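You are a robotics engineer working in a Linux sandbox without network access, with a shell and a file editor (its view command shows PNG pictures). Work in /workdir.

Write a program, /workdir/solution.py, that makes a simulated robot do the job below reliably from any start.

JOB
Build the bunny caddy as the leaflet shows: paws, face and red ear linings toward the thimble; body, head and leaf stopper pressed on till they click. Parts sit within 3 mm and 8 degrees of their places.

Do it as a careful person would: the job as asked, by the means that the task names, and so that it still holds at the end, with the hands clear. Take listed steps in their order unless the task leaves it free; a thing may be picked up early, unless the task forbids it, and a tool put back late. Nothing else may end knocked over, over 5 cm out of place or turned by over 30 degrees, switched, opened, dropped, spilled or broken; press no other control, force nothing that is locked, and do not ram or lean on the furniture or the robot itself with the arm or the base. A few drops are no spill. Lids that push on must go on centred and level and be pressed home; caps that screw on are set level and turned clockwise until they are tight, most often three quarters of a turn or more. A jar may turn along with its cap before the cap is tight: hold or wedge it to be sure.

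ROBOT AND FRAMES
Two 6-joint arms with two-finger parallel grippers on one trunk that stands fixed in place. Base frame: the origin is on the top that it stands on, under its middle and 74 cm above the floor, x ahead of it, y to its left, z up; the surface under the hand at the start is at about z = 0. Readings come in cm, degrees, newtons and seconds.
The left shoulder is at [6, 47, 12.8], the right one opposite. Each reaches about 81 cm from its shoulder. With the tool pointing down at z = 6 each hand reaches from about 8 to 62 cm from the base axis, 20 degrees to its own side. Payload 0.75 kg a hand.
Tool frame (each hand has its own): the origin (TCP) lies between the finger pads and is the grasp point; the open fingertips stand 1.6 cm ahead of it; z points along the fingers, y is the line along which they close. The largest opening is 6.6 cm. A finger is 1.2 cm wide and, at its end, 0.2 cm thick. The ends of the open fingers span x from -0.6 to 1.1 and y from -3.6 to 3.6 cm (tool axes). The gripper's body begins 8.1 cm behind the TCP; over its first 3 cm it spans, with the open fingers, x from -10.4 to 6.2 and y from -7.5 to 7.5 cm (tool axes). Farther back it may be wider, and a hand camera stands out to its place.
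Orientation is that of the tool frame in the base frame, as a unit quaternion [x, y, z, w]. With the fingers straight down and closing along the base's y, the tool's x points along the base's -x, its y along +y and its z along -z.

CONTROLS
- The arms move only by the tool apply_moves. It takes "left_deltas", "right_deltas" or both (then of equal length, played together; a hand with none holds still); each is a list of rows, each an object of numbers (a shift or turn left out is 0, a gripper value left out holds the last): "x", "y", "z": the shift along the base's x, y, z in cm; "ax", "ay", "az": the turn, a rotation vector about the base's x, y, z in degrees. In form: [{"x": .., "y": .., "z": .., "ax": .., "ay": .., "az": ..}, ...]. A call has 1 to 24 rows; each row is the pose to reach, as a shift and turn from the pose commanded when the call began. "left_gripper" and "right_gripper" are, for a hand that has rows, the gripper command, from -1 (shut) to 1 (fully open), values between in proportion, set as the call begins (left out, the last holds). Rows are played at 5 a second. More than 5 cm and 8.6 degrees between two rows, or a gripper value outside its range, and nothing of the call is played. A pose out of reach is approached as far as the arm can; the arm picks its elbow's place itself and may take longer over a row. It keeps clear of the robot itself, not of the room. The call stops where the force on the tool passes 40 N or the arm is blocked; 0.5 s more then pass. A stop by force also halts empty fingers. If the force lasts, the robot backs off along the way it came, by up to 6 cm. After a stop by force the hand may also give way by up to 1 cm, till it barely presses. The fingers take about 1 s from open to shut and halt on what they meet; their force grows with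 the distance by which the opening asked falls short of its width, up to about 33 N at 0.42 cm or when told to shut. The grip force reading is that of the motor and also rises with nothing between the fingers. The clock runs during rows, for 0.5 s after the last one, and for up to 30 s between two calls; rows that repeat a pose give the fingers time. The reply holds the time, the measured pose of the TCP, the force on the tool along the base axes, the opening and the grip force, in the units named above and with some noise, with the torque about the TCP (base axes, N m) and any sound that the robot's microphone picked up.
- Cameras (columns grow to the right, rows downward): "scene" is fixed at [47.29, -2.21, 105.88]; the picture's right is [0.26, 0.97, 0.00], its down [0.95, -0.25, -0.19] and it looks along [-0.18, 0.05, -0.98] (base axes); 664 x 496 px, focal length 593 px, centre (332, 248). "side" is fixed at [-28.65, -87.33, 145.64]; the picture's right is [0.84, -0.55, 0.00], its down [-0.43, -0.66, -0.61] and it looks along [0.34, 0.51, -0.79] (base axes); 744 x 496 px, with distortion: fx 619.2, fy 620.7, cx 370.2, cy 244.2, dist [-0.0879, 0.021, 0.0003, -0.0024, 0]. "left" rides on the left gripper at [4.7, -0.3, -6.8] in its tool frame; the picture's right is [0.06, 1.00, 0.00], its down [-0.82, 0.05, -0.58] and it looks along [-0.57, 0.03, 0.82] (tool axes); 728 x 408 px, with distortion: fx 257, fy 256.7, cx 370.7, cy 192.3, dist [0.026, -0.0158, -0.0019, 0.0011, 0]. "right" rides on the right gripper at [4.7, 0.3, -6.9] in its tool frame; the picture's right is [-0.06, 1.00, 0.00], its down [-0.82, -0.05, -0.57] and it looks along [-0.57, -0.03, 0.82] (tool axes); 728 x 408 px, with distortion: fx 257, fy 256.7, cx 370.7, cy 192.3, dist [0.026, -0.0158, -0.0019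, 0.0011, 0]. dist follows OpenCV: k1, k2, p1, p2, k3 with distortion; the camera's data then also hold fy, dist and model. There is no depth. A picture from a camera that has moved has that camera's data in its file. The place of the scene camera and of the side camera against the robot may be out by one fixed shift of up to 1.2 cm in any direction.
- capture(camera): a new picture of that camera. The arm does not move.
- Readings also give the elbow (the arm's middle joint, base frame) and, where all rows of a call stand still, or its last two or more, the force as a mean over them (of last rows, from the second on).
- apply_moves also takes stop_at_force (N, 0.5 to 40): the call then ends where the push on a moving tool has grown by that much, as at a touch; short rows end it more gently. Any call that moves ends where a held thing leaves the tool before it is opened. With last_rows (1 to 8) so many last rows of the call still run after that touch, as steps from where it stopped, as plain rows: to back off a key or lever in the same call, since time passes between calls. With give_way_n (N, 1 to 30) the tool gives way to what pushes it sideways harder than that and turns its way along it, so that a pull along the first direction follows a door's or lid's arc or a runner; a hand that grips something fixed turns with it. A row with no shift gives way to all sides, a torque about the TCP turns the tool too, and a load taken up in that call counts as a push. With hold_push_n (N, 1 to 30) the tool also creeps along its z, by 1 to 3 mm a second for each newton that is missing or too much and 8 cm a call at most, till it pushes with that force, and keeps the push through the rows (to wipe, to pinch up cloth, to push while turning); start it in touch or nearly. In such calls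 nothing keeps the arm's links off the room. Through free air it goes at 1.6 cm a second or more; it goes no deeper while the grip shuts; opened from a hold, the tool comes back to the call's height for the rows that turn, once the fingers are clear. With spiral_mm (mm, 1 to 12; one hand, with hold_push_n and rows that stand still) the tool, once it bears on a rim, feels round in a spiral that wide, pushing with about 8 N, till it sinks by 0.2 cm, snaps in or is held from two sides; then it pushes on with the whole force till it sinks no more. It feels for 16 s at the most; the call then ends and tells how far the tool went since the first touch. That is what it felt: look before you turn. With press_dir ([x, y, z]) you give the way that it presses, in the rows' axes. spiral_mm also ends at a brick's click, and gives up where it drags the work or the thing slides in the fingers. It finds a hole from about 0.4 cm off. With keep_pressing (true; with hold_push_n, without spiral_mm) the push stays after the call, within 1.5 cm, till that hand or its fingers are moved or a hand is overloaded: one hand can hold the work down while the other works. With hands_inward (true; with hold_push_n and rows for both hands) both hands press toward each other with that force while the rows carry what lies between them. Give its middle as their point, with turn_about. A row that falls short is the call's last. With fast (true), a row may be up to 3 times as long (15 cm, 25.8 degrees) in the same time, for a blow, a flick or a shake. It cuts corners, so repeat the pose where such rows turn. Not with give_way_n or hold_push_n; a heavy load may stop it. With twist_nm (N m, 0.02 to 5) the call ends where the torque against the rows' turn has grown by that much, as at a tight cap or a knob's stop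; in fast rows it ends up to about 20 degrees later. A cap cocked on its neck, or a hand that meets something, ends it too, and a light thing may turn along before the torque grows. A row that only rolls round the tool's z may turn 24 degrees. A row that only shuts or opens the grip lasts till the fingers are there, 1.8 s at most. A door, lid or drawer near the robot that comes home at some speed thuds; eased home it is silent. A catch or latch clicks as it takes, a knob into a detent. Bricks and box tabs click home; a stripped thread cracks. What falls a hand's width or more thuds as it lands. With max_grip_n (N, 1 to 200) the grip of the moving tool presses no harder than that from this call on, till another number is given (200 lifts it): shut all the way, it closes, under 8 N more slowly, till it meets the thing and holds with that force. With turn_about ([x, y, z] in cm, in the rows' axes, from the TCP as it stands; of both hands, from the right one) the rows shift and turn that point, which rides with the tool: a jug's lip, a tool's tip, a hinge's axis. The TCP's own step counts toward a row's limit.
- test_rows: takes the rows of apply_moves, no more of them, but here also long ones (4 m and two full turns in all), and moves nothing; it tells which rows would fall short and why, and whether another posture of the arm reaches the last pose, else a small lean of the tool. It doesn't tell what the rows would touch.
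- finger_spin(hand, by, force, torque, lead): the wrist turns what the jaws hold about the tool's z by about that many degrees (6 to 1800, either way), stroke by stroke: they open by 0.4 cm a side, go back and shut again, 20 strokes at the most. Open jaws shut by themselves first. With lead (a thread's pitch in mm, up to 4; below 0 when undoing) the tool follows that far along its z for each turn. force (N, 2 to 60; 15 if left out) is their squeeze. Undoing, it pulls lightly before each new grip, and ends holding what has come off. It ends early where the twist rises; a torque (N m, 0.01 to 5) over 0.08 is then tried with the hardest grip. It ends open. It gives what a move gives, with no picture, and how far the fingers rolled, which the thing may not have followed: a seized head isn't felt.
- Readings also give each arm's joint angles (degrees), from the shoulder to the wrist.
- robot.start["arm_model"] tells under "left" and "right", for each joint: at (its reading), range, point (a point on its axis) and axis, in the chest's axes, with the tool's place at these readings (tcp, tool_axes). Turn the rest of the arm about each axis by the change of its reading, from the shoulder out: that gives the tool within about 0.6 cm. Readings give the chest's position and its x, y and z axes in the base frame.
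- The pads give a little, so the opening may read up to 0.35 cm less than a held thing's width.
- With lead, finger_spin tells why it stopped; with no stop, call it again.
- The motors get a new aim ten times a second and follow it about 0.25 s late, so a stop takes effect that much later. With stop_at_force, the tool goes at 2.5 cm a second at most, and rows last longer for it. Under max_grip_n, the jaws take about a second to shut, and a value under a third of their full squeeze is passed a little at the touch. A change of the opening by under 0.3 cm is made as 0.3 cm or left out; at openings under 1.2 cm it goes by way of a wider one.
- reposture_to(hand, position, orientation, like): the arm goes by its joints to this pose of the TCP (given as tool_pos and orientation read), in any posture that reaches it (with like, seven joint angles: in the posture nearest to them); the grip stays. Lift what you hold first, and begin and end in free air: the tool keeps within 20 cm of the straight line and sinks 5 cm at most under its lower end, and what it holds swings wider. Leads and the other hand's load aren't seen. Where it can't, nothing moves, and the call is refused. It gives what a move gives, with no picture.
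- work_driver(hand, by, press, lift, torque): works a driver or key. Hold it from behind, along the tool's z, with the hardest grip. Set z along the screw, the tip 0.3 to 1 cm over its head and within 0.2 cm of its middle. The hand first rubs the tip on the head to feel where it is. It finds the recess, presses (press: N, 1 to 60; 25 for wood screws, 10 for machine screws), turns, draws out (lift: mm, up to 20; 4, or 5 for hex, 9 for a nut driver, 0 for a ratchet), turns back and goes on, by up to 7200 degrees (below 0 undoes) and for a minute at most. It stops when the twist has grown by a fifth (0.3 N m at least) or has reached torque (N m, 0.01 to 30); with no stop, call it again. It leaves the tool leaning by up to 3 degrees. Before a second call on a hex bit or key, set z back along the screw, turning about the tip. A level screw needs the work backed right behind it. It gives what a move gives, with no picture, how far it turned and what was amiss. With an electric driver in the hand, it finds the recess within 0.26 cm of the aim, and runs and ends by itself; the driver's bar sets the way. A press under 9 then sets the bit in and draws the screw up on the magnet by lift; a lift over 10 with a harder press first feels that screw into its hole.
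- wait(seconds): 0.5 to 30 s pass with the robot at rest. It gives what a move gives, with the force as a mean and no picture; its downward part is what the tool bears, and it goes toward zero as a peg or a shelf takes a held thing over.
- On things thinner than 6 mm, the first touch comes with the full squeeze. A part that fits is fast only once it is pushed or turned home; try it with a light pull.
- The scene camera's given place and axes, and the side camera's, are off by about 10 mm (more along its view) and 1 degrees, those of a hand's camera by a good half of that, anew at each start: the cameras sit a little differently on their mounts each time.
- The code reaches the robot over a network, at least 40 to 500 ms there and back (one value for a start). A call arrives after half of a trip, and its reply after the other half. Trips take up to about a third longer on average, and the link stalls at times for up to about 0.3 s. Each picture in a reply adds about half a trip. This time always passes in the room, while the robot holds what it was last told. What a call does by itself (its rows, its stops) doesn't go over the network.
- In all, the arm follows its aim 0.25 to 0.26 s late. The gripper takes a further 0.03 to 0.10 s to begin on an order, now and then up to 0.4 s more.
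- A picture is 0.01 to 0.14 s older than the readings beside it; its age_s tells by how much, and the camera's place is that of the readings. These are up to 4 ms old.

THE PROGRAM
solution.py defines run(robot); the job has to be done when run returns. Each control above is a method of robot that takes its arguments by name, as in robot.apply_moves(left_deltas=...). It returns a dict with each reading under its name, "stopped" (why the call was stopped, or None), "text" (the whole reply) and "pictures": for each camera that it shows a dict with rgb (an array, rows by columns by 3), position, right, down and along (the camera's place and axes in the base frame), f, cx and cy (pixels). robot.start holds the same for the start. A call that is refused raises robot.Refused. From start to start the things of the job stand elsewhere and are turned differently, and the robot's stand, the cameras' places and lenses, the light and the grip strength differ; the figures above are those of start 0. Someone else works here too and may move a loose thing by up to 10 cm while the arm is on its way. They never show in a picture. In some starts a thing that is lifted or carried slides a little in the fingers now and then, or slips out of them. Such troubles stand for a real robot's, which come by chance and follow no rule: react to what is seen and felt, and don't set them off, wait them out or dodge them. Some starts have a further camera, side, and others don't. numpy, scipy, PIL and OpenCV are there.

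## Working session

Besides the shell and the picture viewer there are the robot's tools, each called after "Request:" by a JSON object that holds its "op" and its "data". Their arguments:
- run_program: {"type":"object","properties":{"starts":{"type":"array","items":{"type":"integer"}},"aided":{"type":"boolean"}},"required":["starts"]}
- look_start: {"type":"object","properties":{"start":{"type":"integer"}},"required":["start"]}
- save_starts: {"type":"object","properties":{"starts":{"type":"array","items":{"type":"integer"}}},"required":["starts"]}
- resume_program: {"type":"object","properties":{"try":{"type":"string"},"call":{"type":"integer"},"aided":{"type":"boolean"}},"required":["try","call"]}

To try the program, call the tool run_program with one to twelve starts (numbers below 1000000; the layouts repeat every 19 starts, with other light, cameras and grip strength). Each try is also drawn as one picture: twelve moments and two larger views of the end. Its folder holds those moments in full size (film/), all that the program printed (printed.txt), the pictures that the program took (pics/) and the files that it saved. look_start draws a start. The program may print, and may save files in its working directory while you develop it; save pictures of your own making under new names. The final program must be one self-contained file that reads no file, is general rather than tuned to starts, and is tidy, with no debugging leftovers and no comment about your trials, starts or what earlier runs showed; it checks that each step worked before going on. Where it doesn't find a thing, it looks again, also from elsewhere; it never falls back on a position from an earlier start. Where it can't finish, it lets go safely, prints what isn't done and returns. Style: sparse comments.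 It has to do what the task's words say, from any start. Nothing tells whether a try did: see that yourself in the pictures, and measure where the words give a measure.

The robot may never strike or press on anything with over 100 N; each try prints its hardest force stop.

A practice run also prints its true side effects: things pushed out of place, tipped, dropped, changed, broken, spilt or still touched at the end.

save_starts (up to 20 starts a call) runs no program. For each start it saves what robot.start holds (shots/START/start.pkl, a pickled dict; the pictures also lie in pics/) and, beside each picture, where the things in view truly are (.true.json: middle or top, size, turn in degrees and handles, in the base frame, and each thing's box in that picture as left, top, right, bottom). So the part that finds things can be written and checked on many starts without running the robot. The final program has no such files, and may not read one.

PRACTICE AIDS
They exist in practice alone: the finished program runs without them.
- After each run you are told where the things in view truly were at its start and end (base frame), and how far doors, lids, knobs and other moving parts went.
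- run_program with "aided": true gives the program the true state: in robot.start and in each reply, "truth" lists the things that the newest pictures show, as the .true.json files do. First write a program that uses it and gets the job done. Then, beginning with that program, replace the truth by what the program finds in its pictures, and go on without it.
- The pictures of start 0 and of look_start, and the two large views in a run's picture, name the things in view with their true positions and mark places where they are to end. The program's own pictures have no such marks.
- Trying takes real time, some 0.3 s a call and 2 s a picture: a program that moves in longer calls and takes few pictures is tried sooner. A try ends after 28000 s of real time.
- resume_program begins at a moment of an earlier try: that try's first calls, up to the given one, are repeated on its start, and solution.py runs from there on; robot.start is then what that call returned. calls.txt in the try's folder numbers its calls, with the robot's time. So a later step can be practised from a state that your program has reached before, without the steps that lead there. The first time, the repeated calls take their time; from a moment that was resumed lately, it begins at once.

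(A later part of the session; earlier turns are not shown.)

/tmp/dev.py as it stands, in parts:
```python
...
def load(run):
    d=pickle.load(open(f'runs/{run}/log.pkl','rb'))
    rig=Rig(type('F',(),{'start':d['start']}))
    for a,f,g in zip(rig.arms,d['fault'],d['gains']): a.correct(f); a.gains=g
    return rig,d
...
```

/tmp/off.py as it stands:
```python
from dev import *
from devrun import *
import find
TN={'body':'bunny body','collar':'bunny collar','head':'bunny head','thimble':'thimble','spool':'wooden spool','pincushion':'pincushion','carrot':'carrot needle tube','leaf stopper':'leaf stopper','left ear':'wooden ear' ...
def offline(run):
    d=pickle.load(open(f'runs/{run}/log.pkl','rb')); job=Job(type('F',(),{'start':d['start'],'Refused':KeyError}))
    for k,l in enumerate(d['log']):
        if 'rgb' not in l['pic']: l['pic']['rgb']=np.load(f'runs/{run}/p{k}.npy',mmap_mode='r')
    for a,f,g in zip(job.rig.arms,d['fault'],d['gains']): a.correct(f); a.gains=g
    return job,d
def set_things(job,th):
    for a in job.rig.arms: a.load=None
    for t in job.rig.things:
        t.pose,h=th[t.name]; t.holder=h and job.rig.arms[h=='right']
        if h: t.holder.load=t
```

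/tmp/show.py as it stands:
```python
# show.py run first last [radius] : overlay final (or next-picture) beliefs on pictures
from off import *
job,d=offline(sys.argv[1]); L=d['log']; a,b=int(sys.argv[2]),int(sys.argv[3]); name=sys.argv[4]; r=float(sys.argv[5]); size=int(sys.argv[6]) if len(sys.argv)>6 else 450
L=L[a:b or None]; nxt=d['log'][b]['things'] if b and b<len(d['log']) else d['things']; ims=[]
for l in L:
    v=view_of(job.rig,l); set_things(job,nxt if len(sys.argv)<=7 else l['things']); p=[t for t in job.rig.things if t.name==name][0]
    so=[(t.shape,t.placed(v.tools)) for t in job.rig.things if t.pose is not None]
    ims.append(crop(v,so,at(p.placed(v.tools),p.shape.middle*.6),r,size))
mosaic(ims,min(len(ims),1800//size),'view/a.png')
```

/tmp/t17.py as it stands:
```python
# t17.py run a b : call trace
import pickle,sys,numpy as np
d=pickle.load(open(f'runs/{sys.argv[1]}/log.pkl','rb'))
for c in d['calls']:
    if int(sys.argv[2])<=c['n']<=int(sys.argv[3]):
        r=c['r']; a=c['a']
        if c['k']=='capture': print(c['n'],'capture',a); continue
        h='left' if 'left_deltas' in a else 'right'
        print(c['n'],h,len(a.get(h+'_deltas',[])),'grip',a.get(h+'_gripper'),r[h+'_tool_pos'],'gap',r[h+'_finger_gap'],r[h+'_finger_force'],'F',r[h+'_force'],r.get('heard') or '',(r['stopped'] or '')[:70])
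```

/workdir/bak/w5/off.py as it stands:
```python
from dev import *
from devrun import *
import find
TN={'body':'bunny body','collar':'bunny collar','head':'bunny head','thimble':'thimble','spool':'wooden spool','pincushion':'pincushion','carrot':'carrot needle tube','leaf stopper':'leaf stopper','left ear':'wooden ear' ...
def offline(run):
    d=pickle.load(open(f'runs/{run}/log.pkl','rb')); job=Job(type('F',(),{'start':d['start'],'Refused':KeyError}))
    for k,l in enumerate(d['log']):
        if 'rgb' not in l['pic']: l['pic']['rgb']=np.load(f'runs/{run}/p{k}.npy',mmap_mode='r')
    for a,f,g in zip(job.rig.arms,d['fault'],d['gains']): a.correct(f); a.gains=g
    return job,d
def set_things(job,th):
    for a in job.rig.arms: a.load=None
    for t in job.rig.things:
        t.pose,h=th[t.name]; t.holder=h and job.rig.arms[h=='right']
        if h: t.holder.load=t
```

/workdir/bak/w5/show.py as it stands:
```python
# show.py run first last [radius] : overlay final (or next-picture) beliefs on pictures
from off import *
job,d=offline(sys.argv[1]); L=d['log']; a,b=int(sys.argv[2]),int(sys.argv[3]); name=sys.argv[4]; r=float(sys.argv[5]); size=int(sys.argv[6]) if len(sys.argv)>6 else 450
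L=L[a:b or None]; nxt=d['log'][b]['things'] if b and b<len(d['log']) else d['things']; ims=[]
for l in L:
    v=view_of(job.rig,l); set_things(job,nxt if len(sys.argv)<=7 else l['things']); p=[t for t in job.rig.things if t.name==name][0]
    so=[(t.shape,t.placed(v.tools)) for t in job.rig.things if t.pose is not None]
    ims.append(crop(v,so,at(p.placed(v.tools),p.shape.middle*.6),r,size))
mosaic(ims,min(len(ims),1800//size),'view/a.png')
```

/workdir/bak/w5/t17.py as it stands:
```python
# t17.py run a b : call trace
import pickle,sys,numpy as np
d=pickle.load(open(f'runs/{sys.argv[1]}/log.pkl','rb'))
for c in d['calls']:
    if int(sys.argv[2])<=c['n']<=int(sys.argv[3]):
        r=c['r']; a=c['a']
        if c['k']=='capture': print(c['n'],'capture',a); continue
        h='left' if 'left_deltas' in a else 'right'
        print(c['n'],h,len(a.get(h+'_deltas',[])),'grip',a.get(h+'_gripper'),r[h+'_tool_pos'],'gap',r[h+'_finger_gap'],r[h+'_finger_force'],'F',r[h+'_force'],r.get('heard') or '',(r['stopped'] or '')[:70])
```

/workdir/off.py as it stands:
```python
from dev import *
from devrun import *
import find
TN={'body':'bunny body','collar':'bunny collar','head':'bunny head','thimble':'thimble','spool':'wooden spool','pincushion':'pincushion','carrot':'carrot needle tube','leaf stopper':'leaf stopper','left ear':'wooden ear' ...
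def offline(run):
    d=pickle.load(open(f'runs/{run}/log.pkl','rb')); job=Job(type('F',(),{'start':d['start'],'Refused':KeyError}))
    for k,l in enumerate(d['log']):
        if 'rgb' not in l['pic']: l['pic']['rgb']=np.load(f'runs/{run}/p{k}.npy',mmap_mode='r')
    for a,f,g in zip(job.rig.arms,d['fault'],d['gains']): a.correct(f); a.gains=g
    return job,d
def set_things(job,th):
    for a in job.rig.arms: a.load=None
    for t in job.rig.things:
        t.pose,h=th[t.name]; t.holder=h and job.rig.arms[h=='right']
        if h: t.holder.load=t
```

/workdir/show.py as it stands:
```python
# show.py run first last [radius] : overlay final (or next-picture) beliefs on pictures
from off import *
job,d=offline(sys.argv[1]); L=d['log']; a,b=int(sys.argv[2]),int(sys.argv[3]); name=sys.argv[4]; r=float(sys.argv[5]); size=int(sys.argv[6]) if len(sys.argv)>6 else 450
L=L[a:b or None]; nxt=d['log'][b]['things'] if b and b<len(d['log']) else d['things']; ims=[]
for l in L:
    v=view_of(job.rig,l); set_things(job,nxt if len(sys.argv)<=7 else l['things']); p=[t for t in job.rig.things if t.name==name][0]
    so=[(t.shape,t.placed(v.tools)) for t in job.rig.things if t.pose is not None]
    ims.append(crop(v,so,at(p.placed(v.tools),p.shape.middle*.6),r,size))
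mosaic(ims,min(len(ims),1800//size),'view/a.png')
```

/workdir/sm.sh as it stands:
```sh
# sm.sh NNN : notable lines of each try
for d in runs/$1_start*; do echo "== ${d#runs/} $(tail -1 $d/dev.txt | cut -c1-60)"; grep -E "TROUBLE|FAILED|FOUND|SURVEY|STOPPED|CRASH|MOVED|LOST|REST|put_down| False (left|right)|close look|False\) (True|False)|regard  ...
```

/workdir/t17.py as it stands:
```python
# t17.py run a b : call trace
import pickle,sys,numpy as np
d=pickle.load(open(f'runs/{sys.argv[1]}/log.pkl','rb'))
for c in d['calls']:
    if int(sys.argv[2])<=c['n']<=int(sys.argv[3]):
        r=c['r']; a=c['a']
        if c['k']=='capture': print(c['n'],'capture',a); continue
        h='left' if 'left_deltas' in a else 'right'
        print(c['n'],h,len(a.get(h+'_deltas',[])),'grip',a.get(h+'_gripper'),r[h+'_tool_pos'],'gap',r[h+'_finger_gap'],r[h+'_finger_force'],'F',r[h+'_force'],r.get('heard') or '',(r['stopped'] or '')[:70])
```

Request:
{"op": "run_program", "data": {"starts": [7,8,9,10,11,12,13,14,15], "aided": true}}

```text
start 7: the program ran to its end; ended at 1921 s after 1020 calls; force stops 3, the hardest at 40 N; side effects: bn stopper is still touched; picture: runs/018_start7/film.png
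truly, at the start (base frame, cm): caddy base middle [33.1, 0.3, 3.7], turned -81.0 degrees; bunny collar middle [30.0, 28.7, 1.3], turned -80.0 degrees; wooden ear middle [37.8, 33.1, 4.4], turned -80.0 degrees; wooden ear middle [39.1, 26.3, 4.4], turned -80.0 degrees; pincushion middle [36.0, -15.9, 2.8], turned -87.0 degrees; wooden spool middle [35.3, -40.3, 2.9], turned 139.0 degrees; thimble middle [28.3, -43.2, 0.9], turned 8.0 degrees; carrot needle tube middle [21.4, -1.7, 3.2], turned 174.0 degrees; bunny body middle [37.0, 41.1, 3.0], turned 28.0 degrees; bunny head middle [43.9, 20.9, 3.2], turned 134.0 degrees; leaf stopper middle [18.7, -29.8, 1.6], turned 165.0 degrees; caddy notions parts board middle [29.4, -29.4, 1.2], turned -77.0 degrees; bunny parts board middle [31.5, 28.4, 1.1], turned -80.0 degrees; leaflet middle [61.3, -0.2, 13.3], turned -92.0 degrees
truly, at the end (base frame, cm): caddy base middle [32.8, 0.0, 3.7], turned -85.0 degrees; bunny collar middle [34.6, 0.2, 9.0], turned -57.0 degrees; wooden ear middle [34.8, -1.8, 16.2], turned -85.0 degrees; wooden ear middle [34.5, 2.1, 16.2], turned -84.0 degrees; pincushion middle [31.1, 7.0, 3.6], turned -164.0 degrees; wooden spool middle [35.7, -7.3, 4.4], turned -29.0 degrees; thimble middle [28.9, -1.5, 3.4], turned -108.0 degrees; carrot needle tube middle [29.9, -7.4, 3.9], turned -59.0 degrees; bunny body middle [35.1, 0.1, 6.5], turned -87.0 degrees; bunny head middle [34.6, 0.1, 11.8], turned -85.0 degrees; leaf stopper middle [29.9, -7.2, 7.9], turned 145.0 degrees; caddy notions parts board middle [29.4, -29.4, 1.2], turned -77.0 degrees; bunny parts board middle [31.6, 28.4, 1.1], turned -80.0 degrees; leaflet middle [61.3, -0.2, 13.3], turned -92.0 degrees
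Stopped: row 1 steps farther than a row can; nothing moved
While withdrawing: row 1 steps farther than a row can; nothing moved
While withdrawing: row 1 steps farther than a row can; nothing moved
While withdrawing: row 1 steps farther than a row can; nothing moved
While withdrawing: row 1 steps farther than a row can; nothing moved
While withdrawing: row 1 steps farther than a row can; nothing moved
While withdrawing: row 1 steps farther than a row can; nothing moved
done 9 calls 1012 pics 162

start 8: the program ran to its end; ended at 446 s after 169 calls; force stops 0; side effects: none; picture: runs/018_start8/film.png
truly, at the start (base frame, cm): caddy base middle [26.7, 8.9, 3.7], turned -98.0 degrees; bunny collar middle [27.1, 36.0, 1.3], turned -90.0 degrees; wooden ear middle [35.6, 39.0, 4.4], turned -90.0 degrees; wooden ear middle [35.6, 32.0, 4.4], turned -90.0 degrees; pincushion middle [24.7, -36.4, 2.0], turned 25.0 degrees; wooden spool middle [42.0, -24.3, 2.1], turned 68.0 degrees; thimble middle [35.8, -31.2, 1.9], turned -34.0 degrees; carrot needle tube middle [18.2, -4.6, 1.1], turned -167.0 degrees; bunny body middle [23.0, 53.4, 2.0], turned 104.0 degrees; bunny head middle [41.5, 21.0, 2.4], turned -9.0 degrees; leaf stopper middle [14.9, -2.7, 0.8], turned -177.0 degrees; bunny parts board middle [28.6, 35.5, 1.1], turned -90.0 degrees; caddy notions parts board middle [26.7, -20.2, 1.2], turned -92.0 degrees; leaflet middle [56.9, 10.7, 13.3], turned -88.0 degrees
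truly, at the end (base frame, cm): caddy base middle [26.7, 8.9, 3.7], turned -98.0 degrees; bunny collar middle [27.1, 36.0, 1.3], turned -90.0 degrees; wooden ear middle [35.6, 39.0, 4.4], turned -90.0 degrees; wooden ear middle [35.6, 32.0, 4.4], turned -90.0 degrees; pincushion middle [24.7, -36.4, 2.0], turned 25.0 degrees; wooden spool middle [42.0, -24.3, 2.1], turned 68.0 degrees; thimble middle [35.8, -31.2, 1.9], turned -34.0 degrees; carrot needle tube middle [18.2, -4.6, 1.1], turned -167.0 degrees; bunny body middle [23.0, 53.4, 2.0], turned 104.0 degrees; bunny head middle [41.5, 21.0, 2.4], turned -9.0 degrees; leaf stopper middle [14.9, -2.7, 0.8], turned -177.0 degrees; bunny parts board middle [28.6, 35.5, 1.1], turned -90.0 degrees; doll quilt middle [29.1, -48.2, 1.9], its own corners [[26.7, -52.5, 0.1], [20.2, -47.1, 0.1], [42.3, -48.2, 0.1], [37.5, -59.7, 0.1]], 26% lying open; caddy notions parts board middle [26.7, -20.2, 1.2], turned -92.0 degrees
Stopped: gave up on the body: no grip was found for the body
done 0 calls 169 pics 55

start 9: the program ran to its end; ended at 1241 s after 707 calls; force stops 0; side effects: none; picture: runs/018_start9/film.png
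truly, at the start (base frame, cm): caddy base middle [27.7, 4.7, 3.7], turned -89.0 degrees; bunny collar middle [26.2, 32.4, 1.3], turned -88.0 degrees; wooden ear middle [34.6, 35.7, 4.4], turned -88.0 degrees; wooden ear middle [34.8, 28.8, 4.4], turned -88.0 degrees; pincushion middle [29.5, -18.7, 2.8], turned 45.0 degrees; wooden spool middle [42.8, -26.4, 1.6], turned -99.0 degrees; thimble middle [13.7, 2.8, 1.1], turned 50.0 degrees; carrot needle tube middle [2.7, -14.2, 3.2], turned 38.0 degrees; bunny body middle [10.6, 32.0, 2.0], turned 167.0 degrees; bunny head middle [49.1, 33.2, 2.4], turned -86.0 degrees; leaf stopper middle [19.8, -41.8, 0.8], turned -86.0 degrees; bunny parts board middle [27.7, 32.0, 1.1], turned -88.0 degrees; caddy notions parts board middle [28.6, -24.4, 1.2], turned -90.0 degrees; leaflet middle [55.3, 4.9, 13.3], turned -84.0 degrees
truly, at the end (base frame, cm): caddy base middle [27.7, 4.9, 3.7], turned -88.0 degrees; bunny collar middle [29.5, 4.9, 9.0], turned 18.0 degrees; wooden ear middle [29.5, 3.0, 16.1], turned -88.0 degrees; wooden ear middle [29.4, 6.9, 16.1], turned -87.0 degrees; pincushion middle [26.2, 11.9, 3.6], turned -77.0 degrees; wooden spool middle [30.2, -2.4, 4.4], turned 106.0 degrees; thimble middle [23.6, 3.5, 3.4], turned -108.0 degrees; carrot needle tube middle [24.4, -2.4, 3.9], turned 2.0 degrees; bunny body middle [30.0, 5.0, 6.5], turned -88.0 degrees; bunny head middle [29.5, 5.0, 11.8], turned -88.0 degrees; leaf stopper middle [24.4, -2.4, 7.9], turned -150.0 degrees; bunny parts board middle [27.6, 32.0, 1.1], turned -88.0 degrees; doll quilt middle [29.1, -53.2, 1.9], its own corners [[26.7, -57.5, 0.1], [20.2, -52.1, 0.1], [42.3, -53.2, 0.1], [37.5, -64.7, 0.1]], 26% lying open;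 caddy notions parts board middle [28.6, -24.4, 1.2], turned -90.0 degrees
done 10 calls 707 pics 130

start 10: the program ran to its end; ended at 1221 s after 737 calls; force stops 0; side effects: none; picture: runs/018_start10/film.png
truly, at the start (base frame, cm): caddy base middle [25.8, -0.4, 3.7], turned -101.0 degrees; bunny collar middle [26.6, 26.3, 1.3], turned -88.0 degrees; wooden ear middle [35.1, 29.5, 4.4], turned -88.0 degrees; wooden ear middle [35.2, 22.5, 4.4], turned -88.0 degrees; pincushion middle [25.4, -19.6, 2.8], turned -4.0 degrees; wooden spool middle [34.6, -44.9, 2.5], turned -21.0 degrees; thimble middle [10.9, -29.0, 1.1], turned -25.0 degrees; carrot needle tube middle [38.0, 2.1, 3.2], turned -51.0 degrees; bunny body middle [31.9, 36.0, 2.7], turned 166.0 degrees; bunny head middle [47.2, 27.3, 2.4], turned -88.0 degrees; leaf stopper middle [41.9, -34.9, 0.8], turned 174.0 degrees; bunny parts board middle [28.2, 25.8, 1.1], turned -88.0 degrees; leaflet middle [55.5, -0.2, 13.3], turned -91.0 degrees; caddy notions parts board middle [28.8, -31.3, 1.2], turned -89.0 degrees
truly, at the end (base frame, cm): caddy base middle [25.7, -0.5, 3.7], turned -102.0 degrees; bunny collar middle [27.4, -0.9, 9.0], turned -60.0 degrees; wooden ear middle [27.9, 1.1, 16.1], turned -102.0 degrees; wooden ear middle [26.9, -2.7, 16.2], turned -103.0 degrees; pincushion middle [26.0, 6.8, 3.6], turned -123.0 degrees; wooden spool middle [26.2, -8.2, 4.4], turned -160.0 degrees; thimble middle [21.4, -0.7, 3.4], turned -7.0 degrees; carrot needle tube middle [20.6, -6.7, 3.9], turned 17.0 degrees; bunny body middle [27.9, -1.0, 6.5], turned -104.0 degrees; bunny head middle [27.4, -0.8, 11.8], turned -103.0 degrees; leaf stopper middle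 [20.6, -6.7, 7.9], turned -74.0 degrees; caddy notions parts board middle [28.8, -31.3, 1.2], turned -89.0 degrees; bunny parts board middle [28.0, 25.9, 1.1], turned -88.0 degrees; doll quilt middle [29.1, -58.2, 1.9], its own corners [[26.7, -62.5, 0.1], [20.2, -57.1, 0.1], [42.3, -58.2, 0.1], [37.5, -69.7, 0.1]], 26% lying open
done 10 calls 737 pics 128

start 11: the program ran to its end; ended at 1280 s after 791 calls; force stops 0; side effects: none; picture: runs/018_start11/film.png
truly, at the start (base frame, cm): caddy base middle [30.3, 4.7, 3.7], turned -107.0 degrees; bunny collar middle [29.8, 34.8, 1.3], turned -88.0 degrees; wooden ear middle [38.2, 38.0, 4.4], turned -88.0 degrees; wooden ear middle [38.4, 31.0, 4.4], turned -88.0 degrees; pincushion middle [12.4, -19.4, 2.0], turned 165.0 degrees; wooden spool middle [42.3, -33.2, 2.1], turned 168.0 degrees; thimble middle [26.2, -37.7, 1.1], turned -160.0 degrees; carrot needle tube middle [45.2, -19.9, 3.2], turned 69.0 degrees; bunny body middle [46.7, 37.3, 2.0], turned 9.0 degrees; bunny head middle [14.9, 14.2, 2.4], turned 147.0 degrees; leaf stopper middle [35.0, -11.1, 1.6], turned 101.0 degrees; caddy notions parts board middle [28.6, -21.5, 1.2], turned -90.0 degrees; leaflet middle [57.3, 8.1, 13.3], turned -92.0 degrees; bunny parts board middle [31.3, 34.3, 1.1], turned -88.0 degrees
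truly, at the end (base frame, cm): caddy base middle [30.2, 4.9, 3.7], turned -106.0 degrees; bunny collar middle [31.9, 4.5, 9.0], turned -26.0 degrees; wooden ear middle [31.4, 2.5, 16.1], turned -105.0 degrees; wooden ear middle [32.5, 6.3, 16.1], turned -104.0 degrees; pincushion middle [31.1, 12.3, 3.6], turned -135.0 degrees; wooden spool middle [30.2, -2.8, 4.4], turned -10.0 degrees; thimble middle [26.0, 5.0, 3.4], turned -115.0 degrees; carrot needle tube middle [24.7, -1.0, 3.9], turned 140.0 degrees; bunny body middle [32.4, 4.3, 6.5], turned -105.0 degrees; bunny head middle [31.9, 4.4, 11.8], turned -105.0 degrees; leaf stopper middle [24.7, -1.0, 7.9], turned -145.0 degrees; bunny parts board middle [31.1, 34.4, 1.1], turned -88.0 degrees; doll quilt middle [28.8, -47.8, 1.7], its own corners [[26.5, -52.0, 0.1], [20.2, -47.1, 0.1], [42.4, -48.3, 0.1], [37.5, -59.7, 0.1]], 27% lying open; caddy notions parts board middle [28.6, -21.5, 1.2], turned -90.0 degrees
done 10 calls 791 pics 128

start 12: the program ran to its end; ended at 1295 s after 733 calls; force stops 0; side effects: none; picture: runs/018_start12/film.png
truly, at the start (base frame, cm): caddy base middle [32.6, -8.0, 3.7], turned -90.0 degrees; bunny collar middle [30.7, 18.2, 1.3], turned -98.0 degrees; wooden ear middle [39.6, 20.0, 4.4], turned -98.0 degrees; wooden ear middle [38.5, 13.0, 4.4], turned -98.0 degrees; pincushion middle [19.3, -15.0, 2.0], turned 21.0 degrees; wooden spool middle [32.1, -22.9, 2.1], turned -96.0 degrees; thimble middle [42.1, -23.1, 1.1], turned 45.0 degrees; carrot needle tube middle [41.0, -49.8, 4.0], turned 147.0 degrees; bunny body middle [19.6, 3.8, 2.1], turned -137.0 degrees; bunny head middle [37.7, 35.0, 2.4], turned -161.0 degrees;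 leaf stopper middle [49.2, -8.4, 0.8], turned 6.0 degrees; bunny parts board middle [32.1, 17.5, 1.1], turned -98.0 degrees; caddy notions parts board middle [34.6, -39.8, 1.2], turned -90.0 degrees; leaflet middle [61.6, -11.9, 13.3], turned -89.0 degrees
truly, at the end (base frame, cm): caddy base middle [32.4, -8.2, 3.7], turned -90.0 degrees; bunny collar middle [34.2, -8.2, 9.0], turned -173.0 degrees; wooden ear middle [34.2, -10.3, 16.1], turned -92.0 degrees; wooden ear middle [18.9, -4.8, 0.3], turned 38.0 degrees; pincushion middle [19.3, -15.0, 2.0], turned 21.0 degrees; wooden spool middle [32.1, -22.9, 2.1], turned -96.0 degrees; thimble middle [42.1, -23.1, 1.1], turned 45.0 degrees; carrot needle tube middle [41.0, -49.8, 4.0], turned 147.0 degrees; bunny body middle [34.7, -8.2, 6.5], turned -92.0 degrees; bunny head middle [34.2, -8.2, 11.8], turned -91.0 degrees; leaf stopper middle [49.2, -8.4, 0.8], turned 6.0 degrees; caddy notions parts board middle [34.6, -39.8, 1.2], turned -90.0 degrees; doll quilt middle [34.1, -63.2, 1.9], its own corners [[31.7, -67.5, 0.1], [25.2, -62.1, 0.1], [47.2, -63.3, 0.1], [42.4, -74.7, 0.1]], 26% lying open; bunny parts board middle [32.1, 17.5, 1.1], turned -98.0 degrees
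Stopped: gave up on the left ear: the left ear was not found
done 4 calls 733 pics 147

start 13: the program ran to its end; ended at 127 s after 58 calls; force stops 0; side effects: none; picture: runs/018_start13/film.png
truly, at the start (base frame, cm): caddy base middle [36.1, 8.8, 3.7], turned -98.0 degrees; bunny collar middle [31.1, 39.0, 1.3], turned -108.0 degrees; wooden ear middle [40.1, 39.2, 4.4], turned -108.0 degrees; wooden ear middle [37.9, 32.5, 4.4], turned -108.0 degrees; pincushion middle [35.2, -11.9, 2.8], turned 100.0 degrees; wooden spool middle [35.5, -38.3, 2.1], turned 172.0 degrees; thimble middle [18.7, -14.6, 1.1], turned 12.0 degrees; carrot needle tube middle [25.8, -24.3, 4.0], turned -148.0 degrees; bunny body middle [21.3, 37.2, 2.8], turned 55.0 degrees; bunny head middle [22.0, 9.9, 2.4], turned 107.0 degrees; leaf stopper middle [49.2, -25.8, 0.8], turned -100.0 degrees; caddy notions parts board middle [35.7, -18.7, 1.2], turned -89.0 degrees; leaflet middle [61.0, 7.9, 13.3], turned -95.0 degrees; bunny parts board middle [32.3, 38.0, 1.1], turned -108.0 degrees
truly, at the end (base frame, cm): caddy base middle [42.9, 8.7, 3.7], turned -96.0 degrees; bunny collar middle [31.1, 39.0, 1.3], turned -108.0 degrees; wooden ear middle [40.1, 39.2, 4.4], turned -108.0 degrees; wooden ear middle [37.9, 32.5, 4.4], turned -108.0 degrees; pincushion middle [35.2, -11.9, 2.8], turned 100.0 degrees; wooden spool middle [35.5, -38.3, 2.1], turned 172.0 degrees; thimble middle [18.7, -14.6, 1.1], turned 12.0 degrees; carrot needle tube middle [25.8, -24.3, 4.0], turned -148.0 degrees; bunny body middle [21.3, 37.2, 2.8], turned 55.0 degrees; bunny head middle [22.0, 9.9, 2.4], turned 107.0 degrees; leaf stopper middle [49.2, -25.8,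 0.8], turned -100.0 degrees; doll quilt middle [34.1, -48.2, 1.9], its own corners [[31.7, -52.5, 0.1], [25.2, -47.1, 0.1], [47.3, -48.2, 0.1], [42.5, -59.7, 0.1]], 26% lying open; bunny parts board middle [32.3, 38.0, 1.1], turned -108.0 degrees; caddy notions parts board middle [35.7, -18.7, 1.2], turned -89.0 degrees
Stopped: the views of the base do not agree
done 0 calls 58 pics 19

start 14: the program ran to its end; ended at 1181 s after 750 calls; force stops 0; side effects: none; picture: runs/018_start14/film.png
truly, at the start (base frame, cm): caddy base middle [27.6, -3.0, 3.7], turned -90.0 degrees; bunny collar middle [27.0, 26.5, 1.3], turned -92.0 degrees; wooden ear middle [35.6, 29.1, 4.4], turned -92.0 degrees; wooden ear middle [35.3, 22.2, 4.4], turned -92.0 degrees; pincushion middle [40.1, -9.6, 2.0], turned -40.0 degrees; wooden spool middle [42.5, -26.9, 2.1], turned -133.0 degrees; thimble middle [22.1, -43.8, 1.9], turned -117.0 degrees; carrot needle tube middle [19.7, -36.7, 4.0], turned -130.0 degrees; bunny body middle [12.5, 3.4, 2.0], turned -99.0 degrees; bunny head middle [46.1, 29.8, 2.4], turned 33.0 degrees; leaf stopper middle [13.9, -34.7, 0.8], turned -11.0 degrees; caddy notions parts board middle [28.3, -33.1, 1.2], turned -91.0 degrees; bunny parts board middle [28.4, 25.9, 1.1], turned -92.0 degrees; leaflet middle [56.9, -5.5, 13.3], turned -89.0 degrees
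truly, at the end (base frame, cm): caddy base middle [27.6, -2.7, 3.7], turned -90.0 degrees; bunny collar middle [29.4, -2.6, 9.0], turned 150.0 degrees; wooden ear middle [29.4, -4.7, 16.1], turned -91.0 degrees; wooden ear middle [29.5, -0.7, 16.1], turned -90.0 degrees; pincushion middle [26.4, 4.5, 3.6], turned 173.0 degrees; wooden spool middle [29.8, -10.1, 4.4], turned 57.0 degrees; thimble middle [23.5, -3.8, 3.4], turned 23.0 degrees; carrot needle tube middle [24.1, -10.0, 3.9], turned 1.0 degrees; bunny body middle [29.9, -2.7, 6.5], turned -90.0 degrees; bunny head middle [29.4, -2.7, 11.8], turned -91.0 degrees; leaf stopper middle [24.1, -10.0, 7.9], turned 138.0 degrees; caddy notions parts board middle [28.3, -33.1, 1.2], turned -91.0 degrees; bunny parts board middle [28.5, 25.9, 1.1], turned -93.0 degrees; doll quilt middle [29.1, -58.2, 1.9], its own corners [[26.7, -62.5, 0.1], [20.2, -57.1, 0.1], [42.3, -58.2, 0.1], [37.5, -69.7, 0.1]], 26% lying open
done 10 calls 750 pics 125

start 15: the program ran to its end; ended at 1582 s after 806 calls; force stops 0; side effects: none; picture: runs/018_start15/film.png
truly, at the start (base frame, cm): caddy base middle [33.8, 6.9, 3.7], turned -90.0 degrees; bunny collar middle [33.1, 35.9, 1.3], turned -90.0 degrees; wooden ear middle [41.6, 39.0, 4.4], turned -90.0 degrees; wooden ear middle [41.7, 32.0, 4.4], turned -90.0 degrees; pincushion middle [29.5, -19.2, 2.8], turned 140.0 degrees; wooden spool middle [18.4, -15.1, 2.9], turned 20.0 degrees; thimble middle [31.5, -10.6, 0.9], turned -180.0 degrees; carrot needle tube middle [48.0, -12.0, 3.2], turned 23.0 degrees; bunny body middle [44.0, 21.9, 2.4], turned 0.0 degrees; bunny head middle [44.5, 45.0, 3.2], turned 171.0 degrees; leaf stopper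 middle [29.0, -36.4, 1.6], turned -136.0 degrees; caddy notions parts board middle [29.3, -24.7, 1.2], turned -90.0 degrees; bunny parts board middle [34.6, 35.4, 1.1], turned -90.0 degrees; leaflet middle [63.0, 7.5, 13.3], turned -90.0 degrees; doll quilt middle [34.1, -48.2, 1.9], its own corners [[31.7, -52.5, 0.1], [25.2, -47.1, 0.1], [47.3, -48.2, 0.1], [42.5, -59.7, 0.1]], 26% lying open
truly, at the end (base frame, cm): caddy base middle [33.5, 6.3, 3.7], turned -93.0 degrees; bunny collar middle [35.2, 6.3, 9.0], turned -134.0 degrees; wooden ear middle [35.4, 8.2, 16.1], turned -92.0 degrees; wooden ear middle [35.2, 4.2, 16.1], turned -93.0 degrees; pincushion middle [32.7, 13.5, 3.6], turned -137.0 degrees; wooden spool middle [35.3, -1.2, 4.4], turned -67.0 degrees; thimble middle [29.2, 5.4, 3.4], turned 132.0 degrees; carrot needle tube middle [29.4, -0.7, 3.9], turned 49.0 degrees; bunny body middle [35.8, 6.2, 6.5], turned -92.0 degrees; bunny head middle [35.3, 6.2, 11.8], turned -93.0 degrees; leaf stopper middle [29.4, -0.7, 7.9], turned -59.0 degrees; bunny parts board middle [34.4, 35.4, 1.1], turned -89.0 degrees; doll quilt middle [34.1, -48.2, 1.9], its own corners [[31.7, -52.5, 0.1], [25.2, -47.1, 0.1], [47.3, -48.2, 0.1], [42.5, -59.7, 0.1]], 26% lying open; caddy notions parts board middle [29.3, -24.7, 1.2], turned -90.0 degrees
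done 10 calls 806 pics 136
```

```bash
cd /workdir && ./sm.sh 018 140 16
```

```text
== 018_start10  732 p128 [review] t 1597 cpu 64
  75 p27    close look head [46.5 26.4  2.3] 2
 593 p104   regard 1 False 0.28 n 67 d [0. 0. 0. 0. 0. 0.]
== 018_start11  786 p128 [review] t 1734 cpu 82
  89 p28  pick body True left REST score -3.5 tilts 57 45 h 1.3 cost 0.99 w 5.38 gap 5.3
 106 p29  put_down body [13.4  1.9  4.2]
 464 p81  pick thimble True right REST score -2.2 tilts 45 40 h 1.0 cost 0.54 w 1.67 gap 1.73
 485 p82  put_down thimble [42.3 -0.   1. ]
== 018_start12  727 p147 STOPPED gave up on the left ear: the left ear was 
  87 p28  pick body True right REST score -1.5 tilts 17 9 h 2.6 cost 0.32 w 5.4 gap 5.08
 106 p29  put_down body [ 13.2 -26.4   1.4]
 120 p31  pick body True right REST score -3.2 tilts 50 52 h 1.3 cost 0.63 w 5.38 gap 5.29
 138 p32  put_down body [16.5 -2.   4.2]
 552 p96    regard 3 False 0.30 n 237 d [0. 0. 0. 0. 0. 0.]
 552 p96  INSERT FAILED left ear
 558 p97    regard 1 False 0.14 n 59 d [0. 0. 0. 0. 0. 0.]
 580 p99  put_down left ear [16. -2.  4.]
 591 p101 confirm TROUBLE the left ear is not where it was
 609 p106   close look left ear [33.6  3.7  0.9] 2
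 616 p108   close look left ear [33.  -6.  16.1] 2
 634 p114   close look left ear [ 28.1 -51.6   1.3] 2
 641 p116   close look left ear [33.7 -6.5 16.1] 2
 663 p124 advance TROUBLE the left ear was not found
 677 p129   close look left ear [ 51.  -20.    0.6] 2
 683 p131   close look left ear [ 30.4 -19.9   1.3] 2
== 018_start13   54 p19  STOPPED the views of the base do not agree
  54 p19  survey TROUBLE the views of the base do not agree
  54 p19  STOPPED the views of the base do not agree
== 018_start14  745 p125 [review] t 1493 cpu 66
  72 p27  SURVEY wrong leaf stopper [ 14.3 -34.9   1.5] tilt 61 ([13.9, -34.7, 0.8], -11.0, 85)
 643 p110 pick leaf stopper False right seat score -2.6 tilts 6 67 h 2.6 cost 0.16 w 1.62 gap 3.48
 656 p112 pick leaf stopper True right REST score -1.6 tilts 12 13 h 2.6 cost 0.54 w 1.62 gap 1.59
 672 p113 put_down leaf stopper [ 14.3 -11.8   0.8]
== 018_start15  800 p136 [review] t 2007 cpu 84
  85 p29  pick body True left REST score -3.2 tilts 40 52 h 2.6 cost 0.96 w 5.4 gap 5.11
 103 p30  put_down body [17.7  0.3  4.2]
 671 p115 pick leaf stopper False right seat score -2.4 tilts 39 37 h 2.6 cost 0.54 w 1.62 gap 3.48
 688 p118   regard 1 False 0.19 n 83 d [0. 0. 0. 0. 0. 0.]
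 701 p121   regard 1 False 0.21 n 82 d [0. 0. 0. 0. 0. 0.]
 701 p121 INSERT FAILED leaf stopper
 719 p122 put_down leaf stopper [ 29.2 -36.5   1.6]
== 018_start7 1006 p162 STOPPED row 1 steps farther than a row can; nothin
  78 p27    close look head [ -0.3 -38.5   3.4] 2
  79 p27  SURVEY missed head
  96 p29  pick body True left REST score -3.0 tilts 49 52 h 2.6 cost 0.96 w 5.4 gap 5.12
 115 p30  put_down body [13.6  6.3  4.2]
 293 p62    close look head [43.9 21.3  3. ] 2
 293 p62  FOUND head [43.9 21.3  3.1] tilt 0 ([43.9, 20.9, 3.2], 134.0, 0)
 739 p133   regard 1 False 0.25 n 80 d [0. 0. 0. 0. 0. 0.]
1006 p162 STOPPED row 1 steps farther than a row can; nothing moved
== 018_start8  164 p55  STOPPED gave up on the body: no grip was found for
  81 p29    close look head [40.6 21.   2.2] 2
  88 p31    close look thimble [ 35.  -31.1   1.9] 2
  94 p33    close look thimble [ 35.1 -31.1   1.8] 2
 102 p35    close look thimble [ 35.  -31.1   1.9] 2
 102 p35  advance TROUBLE no grip was found for the body
 117 p40    close look body [22.1 53.3  2.2] 2
 117 p40  FOUND body [22.  53.3  2.1] tilt 102 ([23.0, 53.4, 2.0], 104.0, 101)
 117 p40  advance TROUBLE no grip was found for the body
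 132 p45    close look body [22.1 53.3  2.1] 2
 132 p45  FOUND body [22.  53.3  2.1] tilt 101 ([23.0, 53.4, 2.0], 104.0, 101)
 147 p50    close look body [22.1 53.2  2.1] 2
 147 p50  FOUND body [22.  53.2  2. ] tilt 101 ([23.0, 53.4, 2.0], 104.0, 101)
 162 p55    close look body [22.1 53.3  2.1] 2
 162 p55  FOUND body [22.  53.3  2.1] tilt 102 ([23.0, 53.4, 2.0], 104.0, 101)
 164 p55  mount TROUBLE gave up on the body: no grip was found for the body
 164 p55  STOPPED gave up on the body: no grip was found for the body
== 018_start9  701 p130 [review] t 1572 cpu 95
  64 p25    close look head [63.2 24.   3.6] 0
  64 p25    close look head [63.2 24.   3.6] 0
  64 p25  SURVEY missed head
 190 p48    close look head [46.9 32.1  2.4] 2
 196 p50    close look head [48.7 33.4  2.2] 2
 196 p50  FOUND head [48.8 33.4  2. ] tilt 0 ([49.1, 33.2, 2.4], -86.0, 0)
 202 p52  pick head False left seat score -0.3 tilts 0 0 h 2.2 cost 0.16 w 5.2 gap 6.59
```

```bash
cd /workdir && tail -12 runs/018_start7/dev.txt | cut -c1-260; python t17.py 018_start7 985 1012; echo; grep -v " servo" runs/018_start12/dev.txt | sed -n '/right ear\]/,/left ear is not where/p' | cut -c1-230
```

```text
 919 p154   sink mouth 0.15 -> -0.06 rot [ 1.3 -0.6  0. ] h/side/Fz 65/3/4 35/3/4 11/4/5 -2/4/7 -6/25/12 []
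 933 p154   push z/Fz 0/16 -1/14 -1/14 -2/13 -2/18 -4/21 -3/22 -3/24 -4/29 -5/33 -6/33 -5/35 -4/32 0/39 moved [-0.12  0.15  0.  ] [-0.   0.5 -0. ] []
 937 p156   measure 2 [0.23 0.6  0.59] n [23 48 49] d [0. 0. 0. 0. 0. 0.] 
 955 p160   measure 4 [0.36 0.56 0.58] n [394 414 352] d [ 0.   -0.04 -0.03 -0.27  0.62  0.  ] 
 955 p160 inspect leaf stopper (array([ 0.03, -0.03,  0.51,  0.  ]), True) False ([29.9, -7.5, 7.9], 145.0, 0)
 967 p160   sink mouth 0.15 -> 0.00 rot [ 1.8 -0.8 -0.1] h/side/Fz 64/8/1 66/8/0 64/10/2 62/5/-1 59/6/1 3/5/1 1/3/3 0/4/4 []
 981 p160   push z/Fz 0/7 -1/10 -1/6 -1/8 -1/9 -1/8 -2/11 -2/11 -3/16 -4/20 -5/25 -4/29 -5/34 -6/37 moved [-0.08 -0.01 -0.06] [-0.1  0.3  0. ] []
 985 p162   measure 2 [0.45 0.75 0.61] n [85 89 43] d [-0.06  0.06 -0.14 -0.21  0.32  0.  ] 
 985 p162 inspect leaf stopper (array([ 0.02, -0.16,  0.18,  0.  ]), True) False ([29.9, -7.5, 7.9], 146.0, 0)
 992 p162   sink mouth 0.15 -> 0.05 rot [ 1.3 -0.7  0. ] h/side/Fz 74/4/5 42/2/5 9/5/7 5/15/10 5/28/15 []
1005 p162   push z/Fz 0/16 -1/18 -0/19 -2/22 1/18 -0/20 -1/23 -3/23 -3/23 -3/25 -4/33 -3/34 -1/38 moved [ 0.06  0.02 -0.01] [-0.1  0.1 -0. ] []
1006 p162 STOPPED row 1 steps farther than a row can; nothing moved
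985 capture {'camera': 'right'}
986 right 19 grip None [29.89, -8.13, 15.17] gap 0.0 24.0 F [-2.2, -2.6, 2.1]  
987 right 7 grip None [30.04, -8.13, 12.17] gap 0.0 23.8 F [2.2, 2.2, 5.4]  
988 right 3 grip None [29.93, -8.1, 11.81] gap 0.0 23.7 F [1.0, 2.1, 4.6]  
989 right 3 grip None [29.9, -8.14, 11.49] gap 0.0 23.7 F [2.1, 1.8, 4.9]  
990 right 3 grip None [29.89, -8.1, 11.15] gap 0.0 23.7 F [2.5, 3.3, 6.7]  
991 right 3 grip None [29.89, -8.0, 11.11] gap 0.0 24.0 F [3.3, 6.5, 10.7]  
992 right 3 grip None [29.93, -7.89, 11.1] gap 0.0 23.7 F [5.8, 9.3, 14.4]  
993 right 4 grip None [29.88, -7.94, 11.09] gap 0.0 24.0 F [2.3, 4.7, 15.5]  
994 right 4 grip None [29.74, -7.93, 11.09] gap 0.0 23.6 F [0.6, 2.2, 16.7]  
995 right 4 grip None [29.68, -8.07, 11.1] gap 0.0 24.6 F [1.6, 5.4, 21.4]  
996 right 4 grip None [29.72, -7.98, 11.08] gap 0.0 24.5 F [0.4, 3.3, 21.2]  
997 right 4 grip None [29.69, -8.09, 11.11] gap 0.0 23.5 F [-5.6, -8.9, 16.3]  
998 right 4 grip None [29.71, -8.08, 11.1] gap 0.0 23.6 F [-5.5, -4.6, 20.2]  
999 right 4 grip None [29.78, -8.01, 11.09] gap 0.0 23.6 F [-4.6, -3.4, 23.0]  
1000 right 4 grip None [29.79, -7.96, 11.07] gap 0.0 23.8 F [-7.4, -9.8, 22.4]  
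1001 right 4 grip None [29.79, -7.99, 11.07] gap 0.0 24.3 F [-7.0, -10.6, 23.2]  
1002 right 4 grip None [29.81, -7.96, 11.07] gap 0.0 23.9 F [-9.0, -11.1, 25.2]  
1003 right 4 grip None [29.85, -7.91, 11.06] gap 0.0 23.7 F [-3.2, -0.9, 35.0]  
1004 right 4 grip None [29.88, -7.9, 11.07] gap 0.0 23.7 F [-4.1, -5.8, 34.5]  
1005 right 4 grip None [29.94, -7.92, 11.08] gap 0.0 23.8 F [-2.6, -2.8, 40.4]  
1006 left 5 grip None [23.93, 40.12, 26.01] gap 6.59 0.0 F [1.0, -0.4, 0.2]  
1007 left 5 grip None [23.93, 40.12, 26.01] gap 6.59 0.1 F [0.9, 0.3, 0.3]  
1008 left 5 grip None [23.93, 40.13, 26.02] gap 6.59 0.2 F [0.8, -0.1, 0.0]  
1009 left 5 grip None [23.93, 40.12, 26.02] gap 6.59 0.1 F [-1.3, 1.0, -1.6]  
1010 left 5 grip None [23.93, 40.11, 26.04] gap 6.59 0.0 F [-0.4, 0.4, -1.5]  
1011 left 5 grip None [23.93, 40.11, 26.05] gap 6.59 0.1 F [-0.3, 1.1, -0.7]  
1012 left 5 grip None [23.94, 40.1, 26.05] gap 6.59 0.0 F [-0.8, 0.7, -1.9]  

 519 p90  [right ear] t 1130 cpu 78
 531 p92    confirm 2 0.54 [-0.02  0.04  0.1   0.01 -0.03 -2.12] at [38.2 13.1  4.4] tilt 0 ([38.5, 13.1, 4.4], -98.0, 0)
 537 p92  pick left ear True left seat score -0.8 tilts 16 30 h 4.6 cost 0.16 w 0.6 gap 0.48
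 540 p93    regard 1 True 0.32 n 39 d [ 0.3   0.8   0.3  -6.58  4.33 -0.11]
 552 p96    measure 3 [0.3  0.87 0.66] n [228 440 326] d [0. 0. 0. 0. 0. 0.] 
 552 p96    regard 3 False 0.30 n 237 d [0. 0. 0. 0. 0. 0.]
 552 p96  INSERT FAILED left ear
 558 p97    regard 1 False 0.14 n 59 d [0. 0. 0. 0. 0. 0.]
 567 p99    regard 3 True 0.23 n 151 d [-0.45 -0.13 -0.89  1.85 -9.33 -4.46]
 577 p99    sink mouth 0.2 -> 0.43 rot [-0.2 -0.8 -0.8] h/side/Fz 73/8/-1 70/8/-1 67/7/-0 43/4/0 43/4/3 43/3/5 []
 580 p99  put_down left ear [16. -2.  4.]
 591 p101 confirm TROUBLE the left ear is not where it was
```

```bash
cd /workdir && python - <<'E'
import pickle
d=pickle.load(open('runs/018_start7/log.pkl','rb'))
for c in d['calls']:
    r=c['r']
    if r.get('heard') or r.get('stopped') or 'snap' in r.get('text','') : print(c['n'],c['k'],r.get('heard'),r.get('stopped'))
print([c for c in d['calls'] if c['n']==1005][0]['r']['text'][:900])
E
grep -v " servo" runs/018_start7/dev.txt | sed -n '/\[carrot\]/,$p' | head -22 | cut -c1-250; grep -n -i "stop\|heard\|snap" runs/018_start7/calls.txt | cut -c1-200 | head; cat runs/018_start7/printed.txt | head -3; ls runs/018_start7 | grep -v "^p[0-9]"
```

```text
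204 apply_moves snap None
360 apply_moves snap None
769 apply_moves snap None
805 apply_moves None stopped in row 4 (right hand): the force on the tool passed its limit at 40 N (the readings are from after the stop); the commanded pose is now the measured one
857 apply_moves None stopped in row 3 (right hand): the force on the tool passed its limit at 40 N (the readings are from after the stop); the commanded pose is now the measured one
933 apply_moves None stopped in row 4 (right hand): the force on the tool passed its limit at 40 N (the readings are from after the stop); the commanded pose is now the measured one
clock: 1905.1
left_tool_pos: [23.93, 40.12, 26.01]
left_orientation: [0.171, 0.985, 0.002, -0.001]
left_force: [0.9, 0.3, 0.8]
left_mean force: [0.59, -0.34, 0.3]
left_wrist_torque: [-0.01, 0.02, 0.03]
left_finger_gap: 6.59
left_finger_force: 0.2
left_joint angles: [21.2, -31.1, 0.0, 112.7, -0.2, 98.7, 1.4]
left_elbow: [-3.69, 50.79, 41.6]
right_tool_pos: [29.94, -7.92, 11.08]
right_orientation: [0.999, -0.026, 0.031, -0.003]
right_force: [-2.6, -2.8, 40.4]
right_mean force: [-3.13, -3.25, 37.9]
right_wrist_torque: [0.14, -0.06, 0.01]
right_finger_gap: 0.0
right_finger_force: 23.8
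right_joint angles: [59.8, 20.7, 0.0, 84.3, -3.1, 73.0, -116.5]
right_elbow: [14.1, -33.0, 38.79]
right joints allow a turn about the tool's z of: [290.0, -50.0]
chest position: [-0.0, 0.0, 12.81]
chest axes: [[1.0, 0.0, 0.0004], [0.0, 1.0, -0.0001], [-0.0004, 0.0001, 1.0]]
stops so far: 3, the hardest at 40 N
 718 p130 [carrot] t 1741 cpu 91
 727 p132   confirm 2 0.75 [-0.   -0.04 -0.07  2.84 -1.69 -0.71] at [ 19.1 -29.8   1.6] tilt 84 ([18.7, -29.8, 1.6], 166.0, 85)
 735 p132 pick leaf stopper True right seat score -2.8 tilts 43 45 h 2.6 cost 0.54 w 1.62 gap 1.6
 739 p133   regard 1 False 0.25 n 80 d [0. 0. 0. 0. 0. 0.]
 746 p135   regard 3 True 0.52 n 208 d [-0.01 -0.02  0.02  0.35  0.49 -0.37]
 757 p138   measure 3 [0.46 0.8  0.57] n [198 187 236] d [-0.01 -0.   -0.06 -0.   -0.8  -0.01] 
 768 p138   sink mouth 0.9 -> 0.10 rot [ 2.1 -0.5  1.6] h/side/Fz 174/7/2 152/3/2 129/6/2 107/6/2 90/4/2 64/2/2 28/3/2 15/17/4 15/24/6 11/31/8 10/27/10 []
 773 p140   measure 2 [0.4  0.74 0.6 ] n [174  93 138] d [ 0.01  0.    0.01  0.31 -1.35  0.  ] 
 773 p140 inspect leaf stopper (array([0.04, 0.01, 1.32, 0.  ]), True) False ([29.8, -7.5, 7.9], 145.0, 0)
 789 p140   sink mouth 0.15 -> -0.01 rot [ 1.7 -0.5  0.2] h/side/Fz 91/18/1 75/6/1 61/16/2 58/4/1 23/3/1 14/1/2 1/6/3 -1/10/5 []
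 805 p140   push z/Fz 0/7 -1/5 -2/5 -3/7 -2/5 -3/5 -3/7 -2/13 -3/12 -4/17 -5/23 -5/22 -6/26 -6/30 -8/33 -0/38 moved [-0.06  0.2  -0.  ] [0.2 0.3 0. ] []
 809 p142   measure 2 [0.38 0.65 0.54] n [44 46 52] d [-0.46 -0.31  0.12 -9.36  4.38  0.04] 
 828 p146   measure 4 [0.39 0.59 0.62] n [392 426 366] d [ 0.04  0.01  0.02  0.01 -0.08  0.  ] 
 828 p146 inspect leaf stopper (array([ 0.02, -0.02,  0.66,  0.  ]), True) False ([29.9, -7.5, 7.9], 145.0, 0)
 843 p146   sink mouth 0.15 -> 0.00 rot [ 1.9 -0.9  0.2] h/side/Fz 78/6/1 57/7/0 59/10/1 58/15/0 62/8/-1 54/7/2 37/5/2 8/2/2 0/5/4 0/6/5 []
 857 p146   push z/Fz 0/7 -3/7 -0/6 -0/4 -0/3 -3/5 -2/9 -2/11 -3/14 -4/15 -3/23 -4/30 -5/35 3/37 moved [-0.05  0.15  0.03] [-0.   0.2 -0. ] []
 861 p148   measure 2 [0.4  0.59 0.7 ] n [ 85 116  42] d [ 0.01  0.02 -0.07 -0.17 -0.18  0.  ] 
 861 p148 inspect leaf stopper (array([ 0.01, -0.06,  0.26,  0.  ]), True) False ([29.9, -7.5, 7.9], 146.0, 0)
 871 p148   sink mouth 0.15 -> 0.24 rot [-0.  -0.4  0. ] h/side/Fz 58/7/-2 64/2/-3 52/5/1 37/5/1 24/5/2 []
 887 p148   push z/Fz 0/3 1/1 2/-1 4/-1 7/-3 2/-0 2/3 0/3 0/6 -0/13 -1/15 -3/20 -4/24 -5/30 -6/29 -7/37 moved [-0.03  0.   -0.07] [-0.5  0.3 -0.1] []
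 891 p150   measure 2 [0.22 0.66 0.61] n [48 43 44] d [0. 0. 0. 0. 0. 0.] 
 910 p154   measure 4 [0.4  0.51 0.64] n [386 546 364] d [ 0.03 -0.02 -0.01 -0.05 -0.37  0.  ] 
Stopped: row 1 steps farther than a row can; nothing moved
While withdrawing: row 1 steps farther than a row can; nothing moved
While withdrawing: row 1 steps farther than a row can; nothing moved
calls.txt
ck.pkl
dev.txt
film
film.png
log.pkl
pics
printed.txt
solution.py
```

```bash
cd /workdir && python show.py 018_start12 90 99 "left ear" 6 300 own
```

```text
(no output)
```

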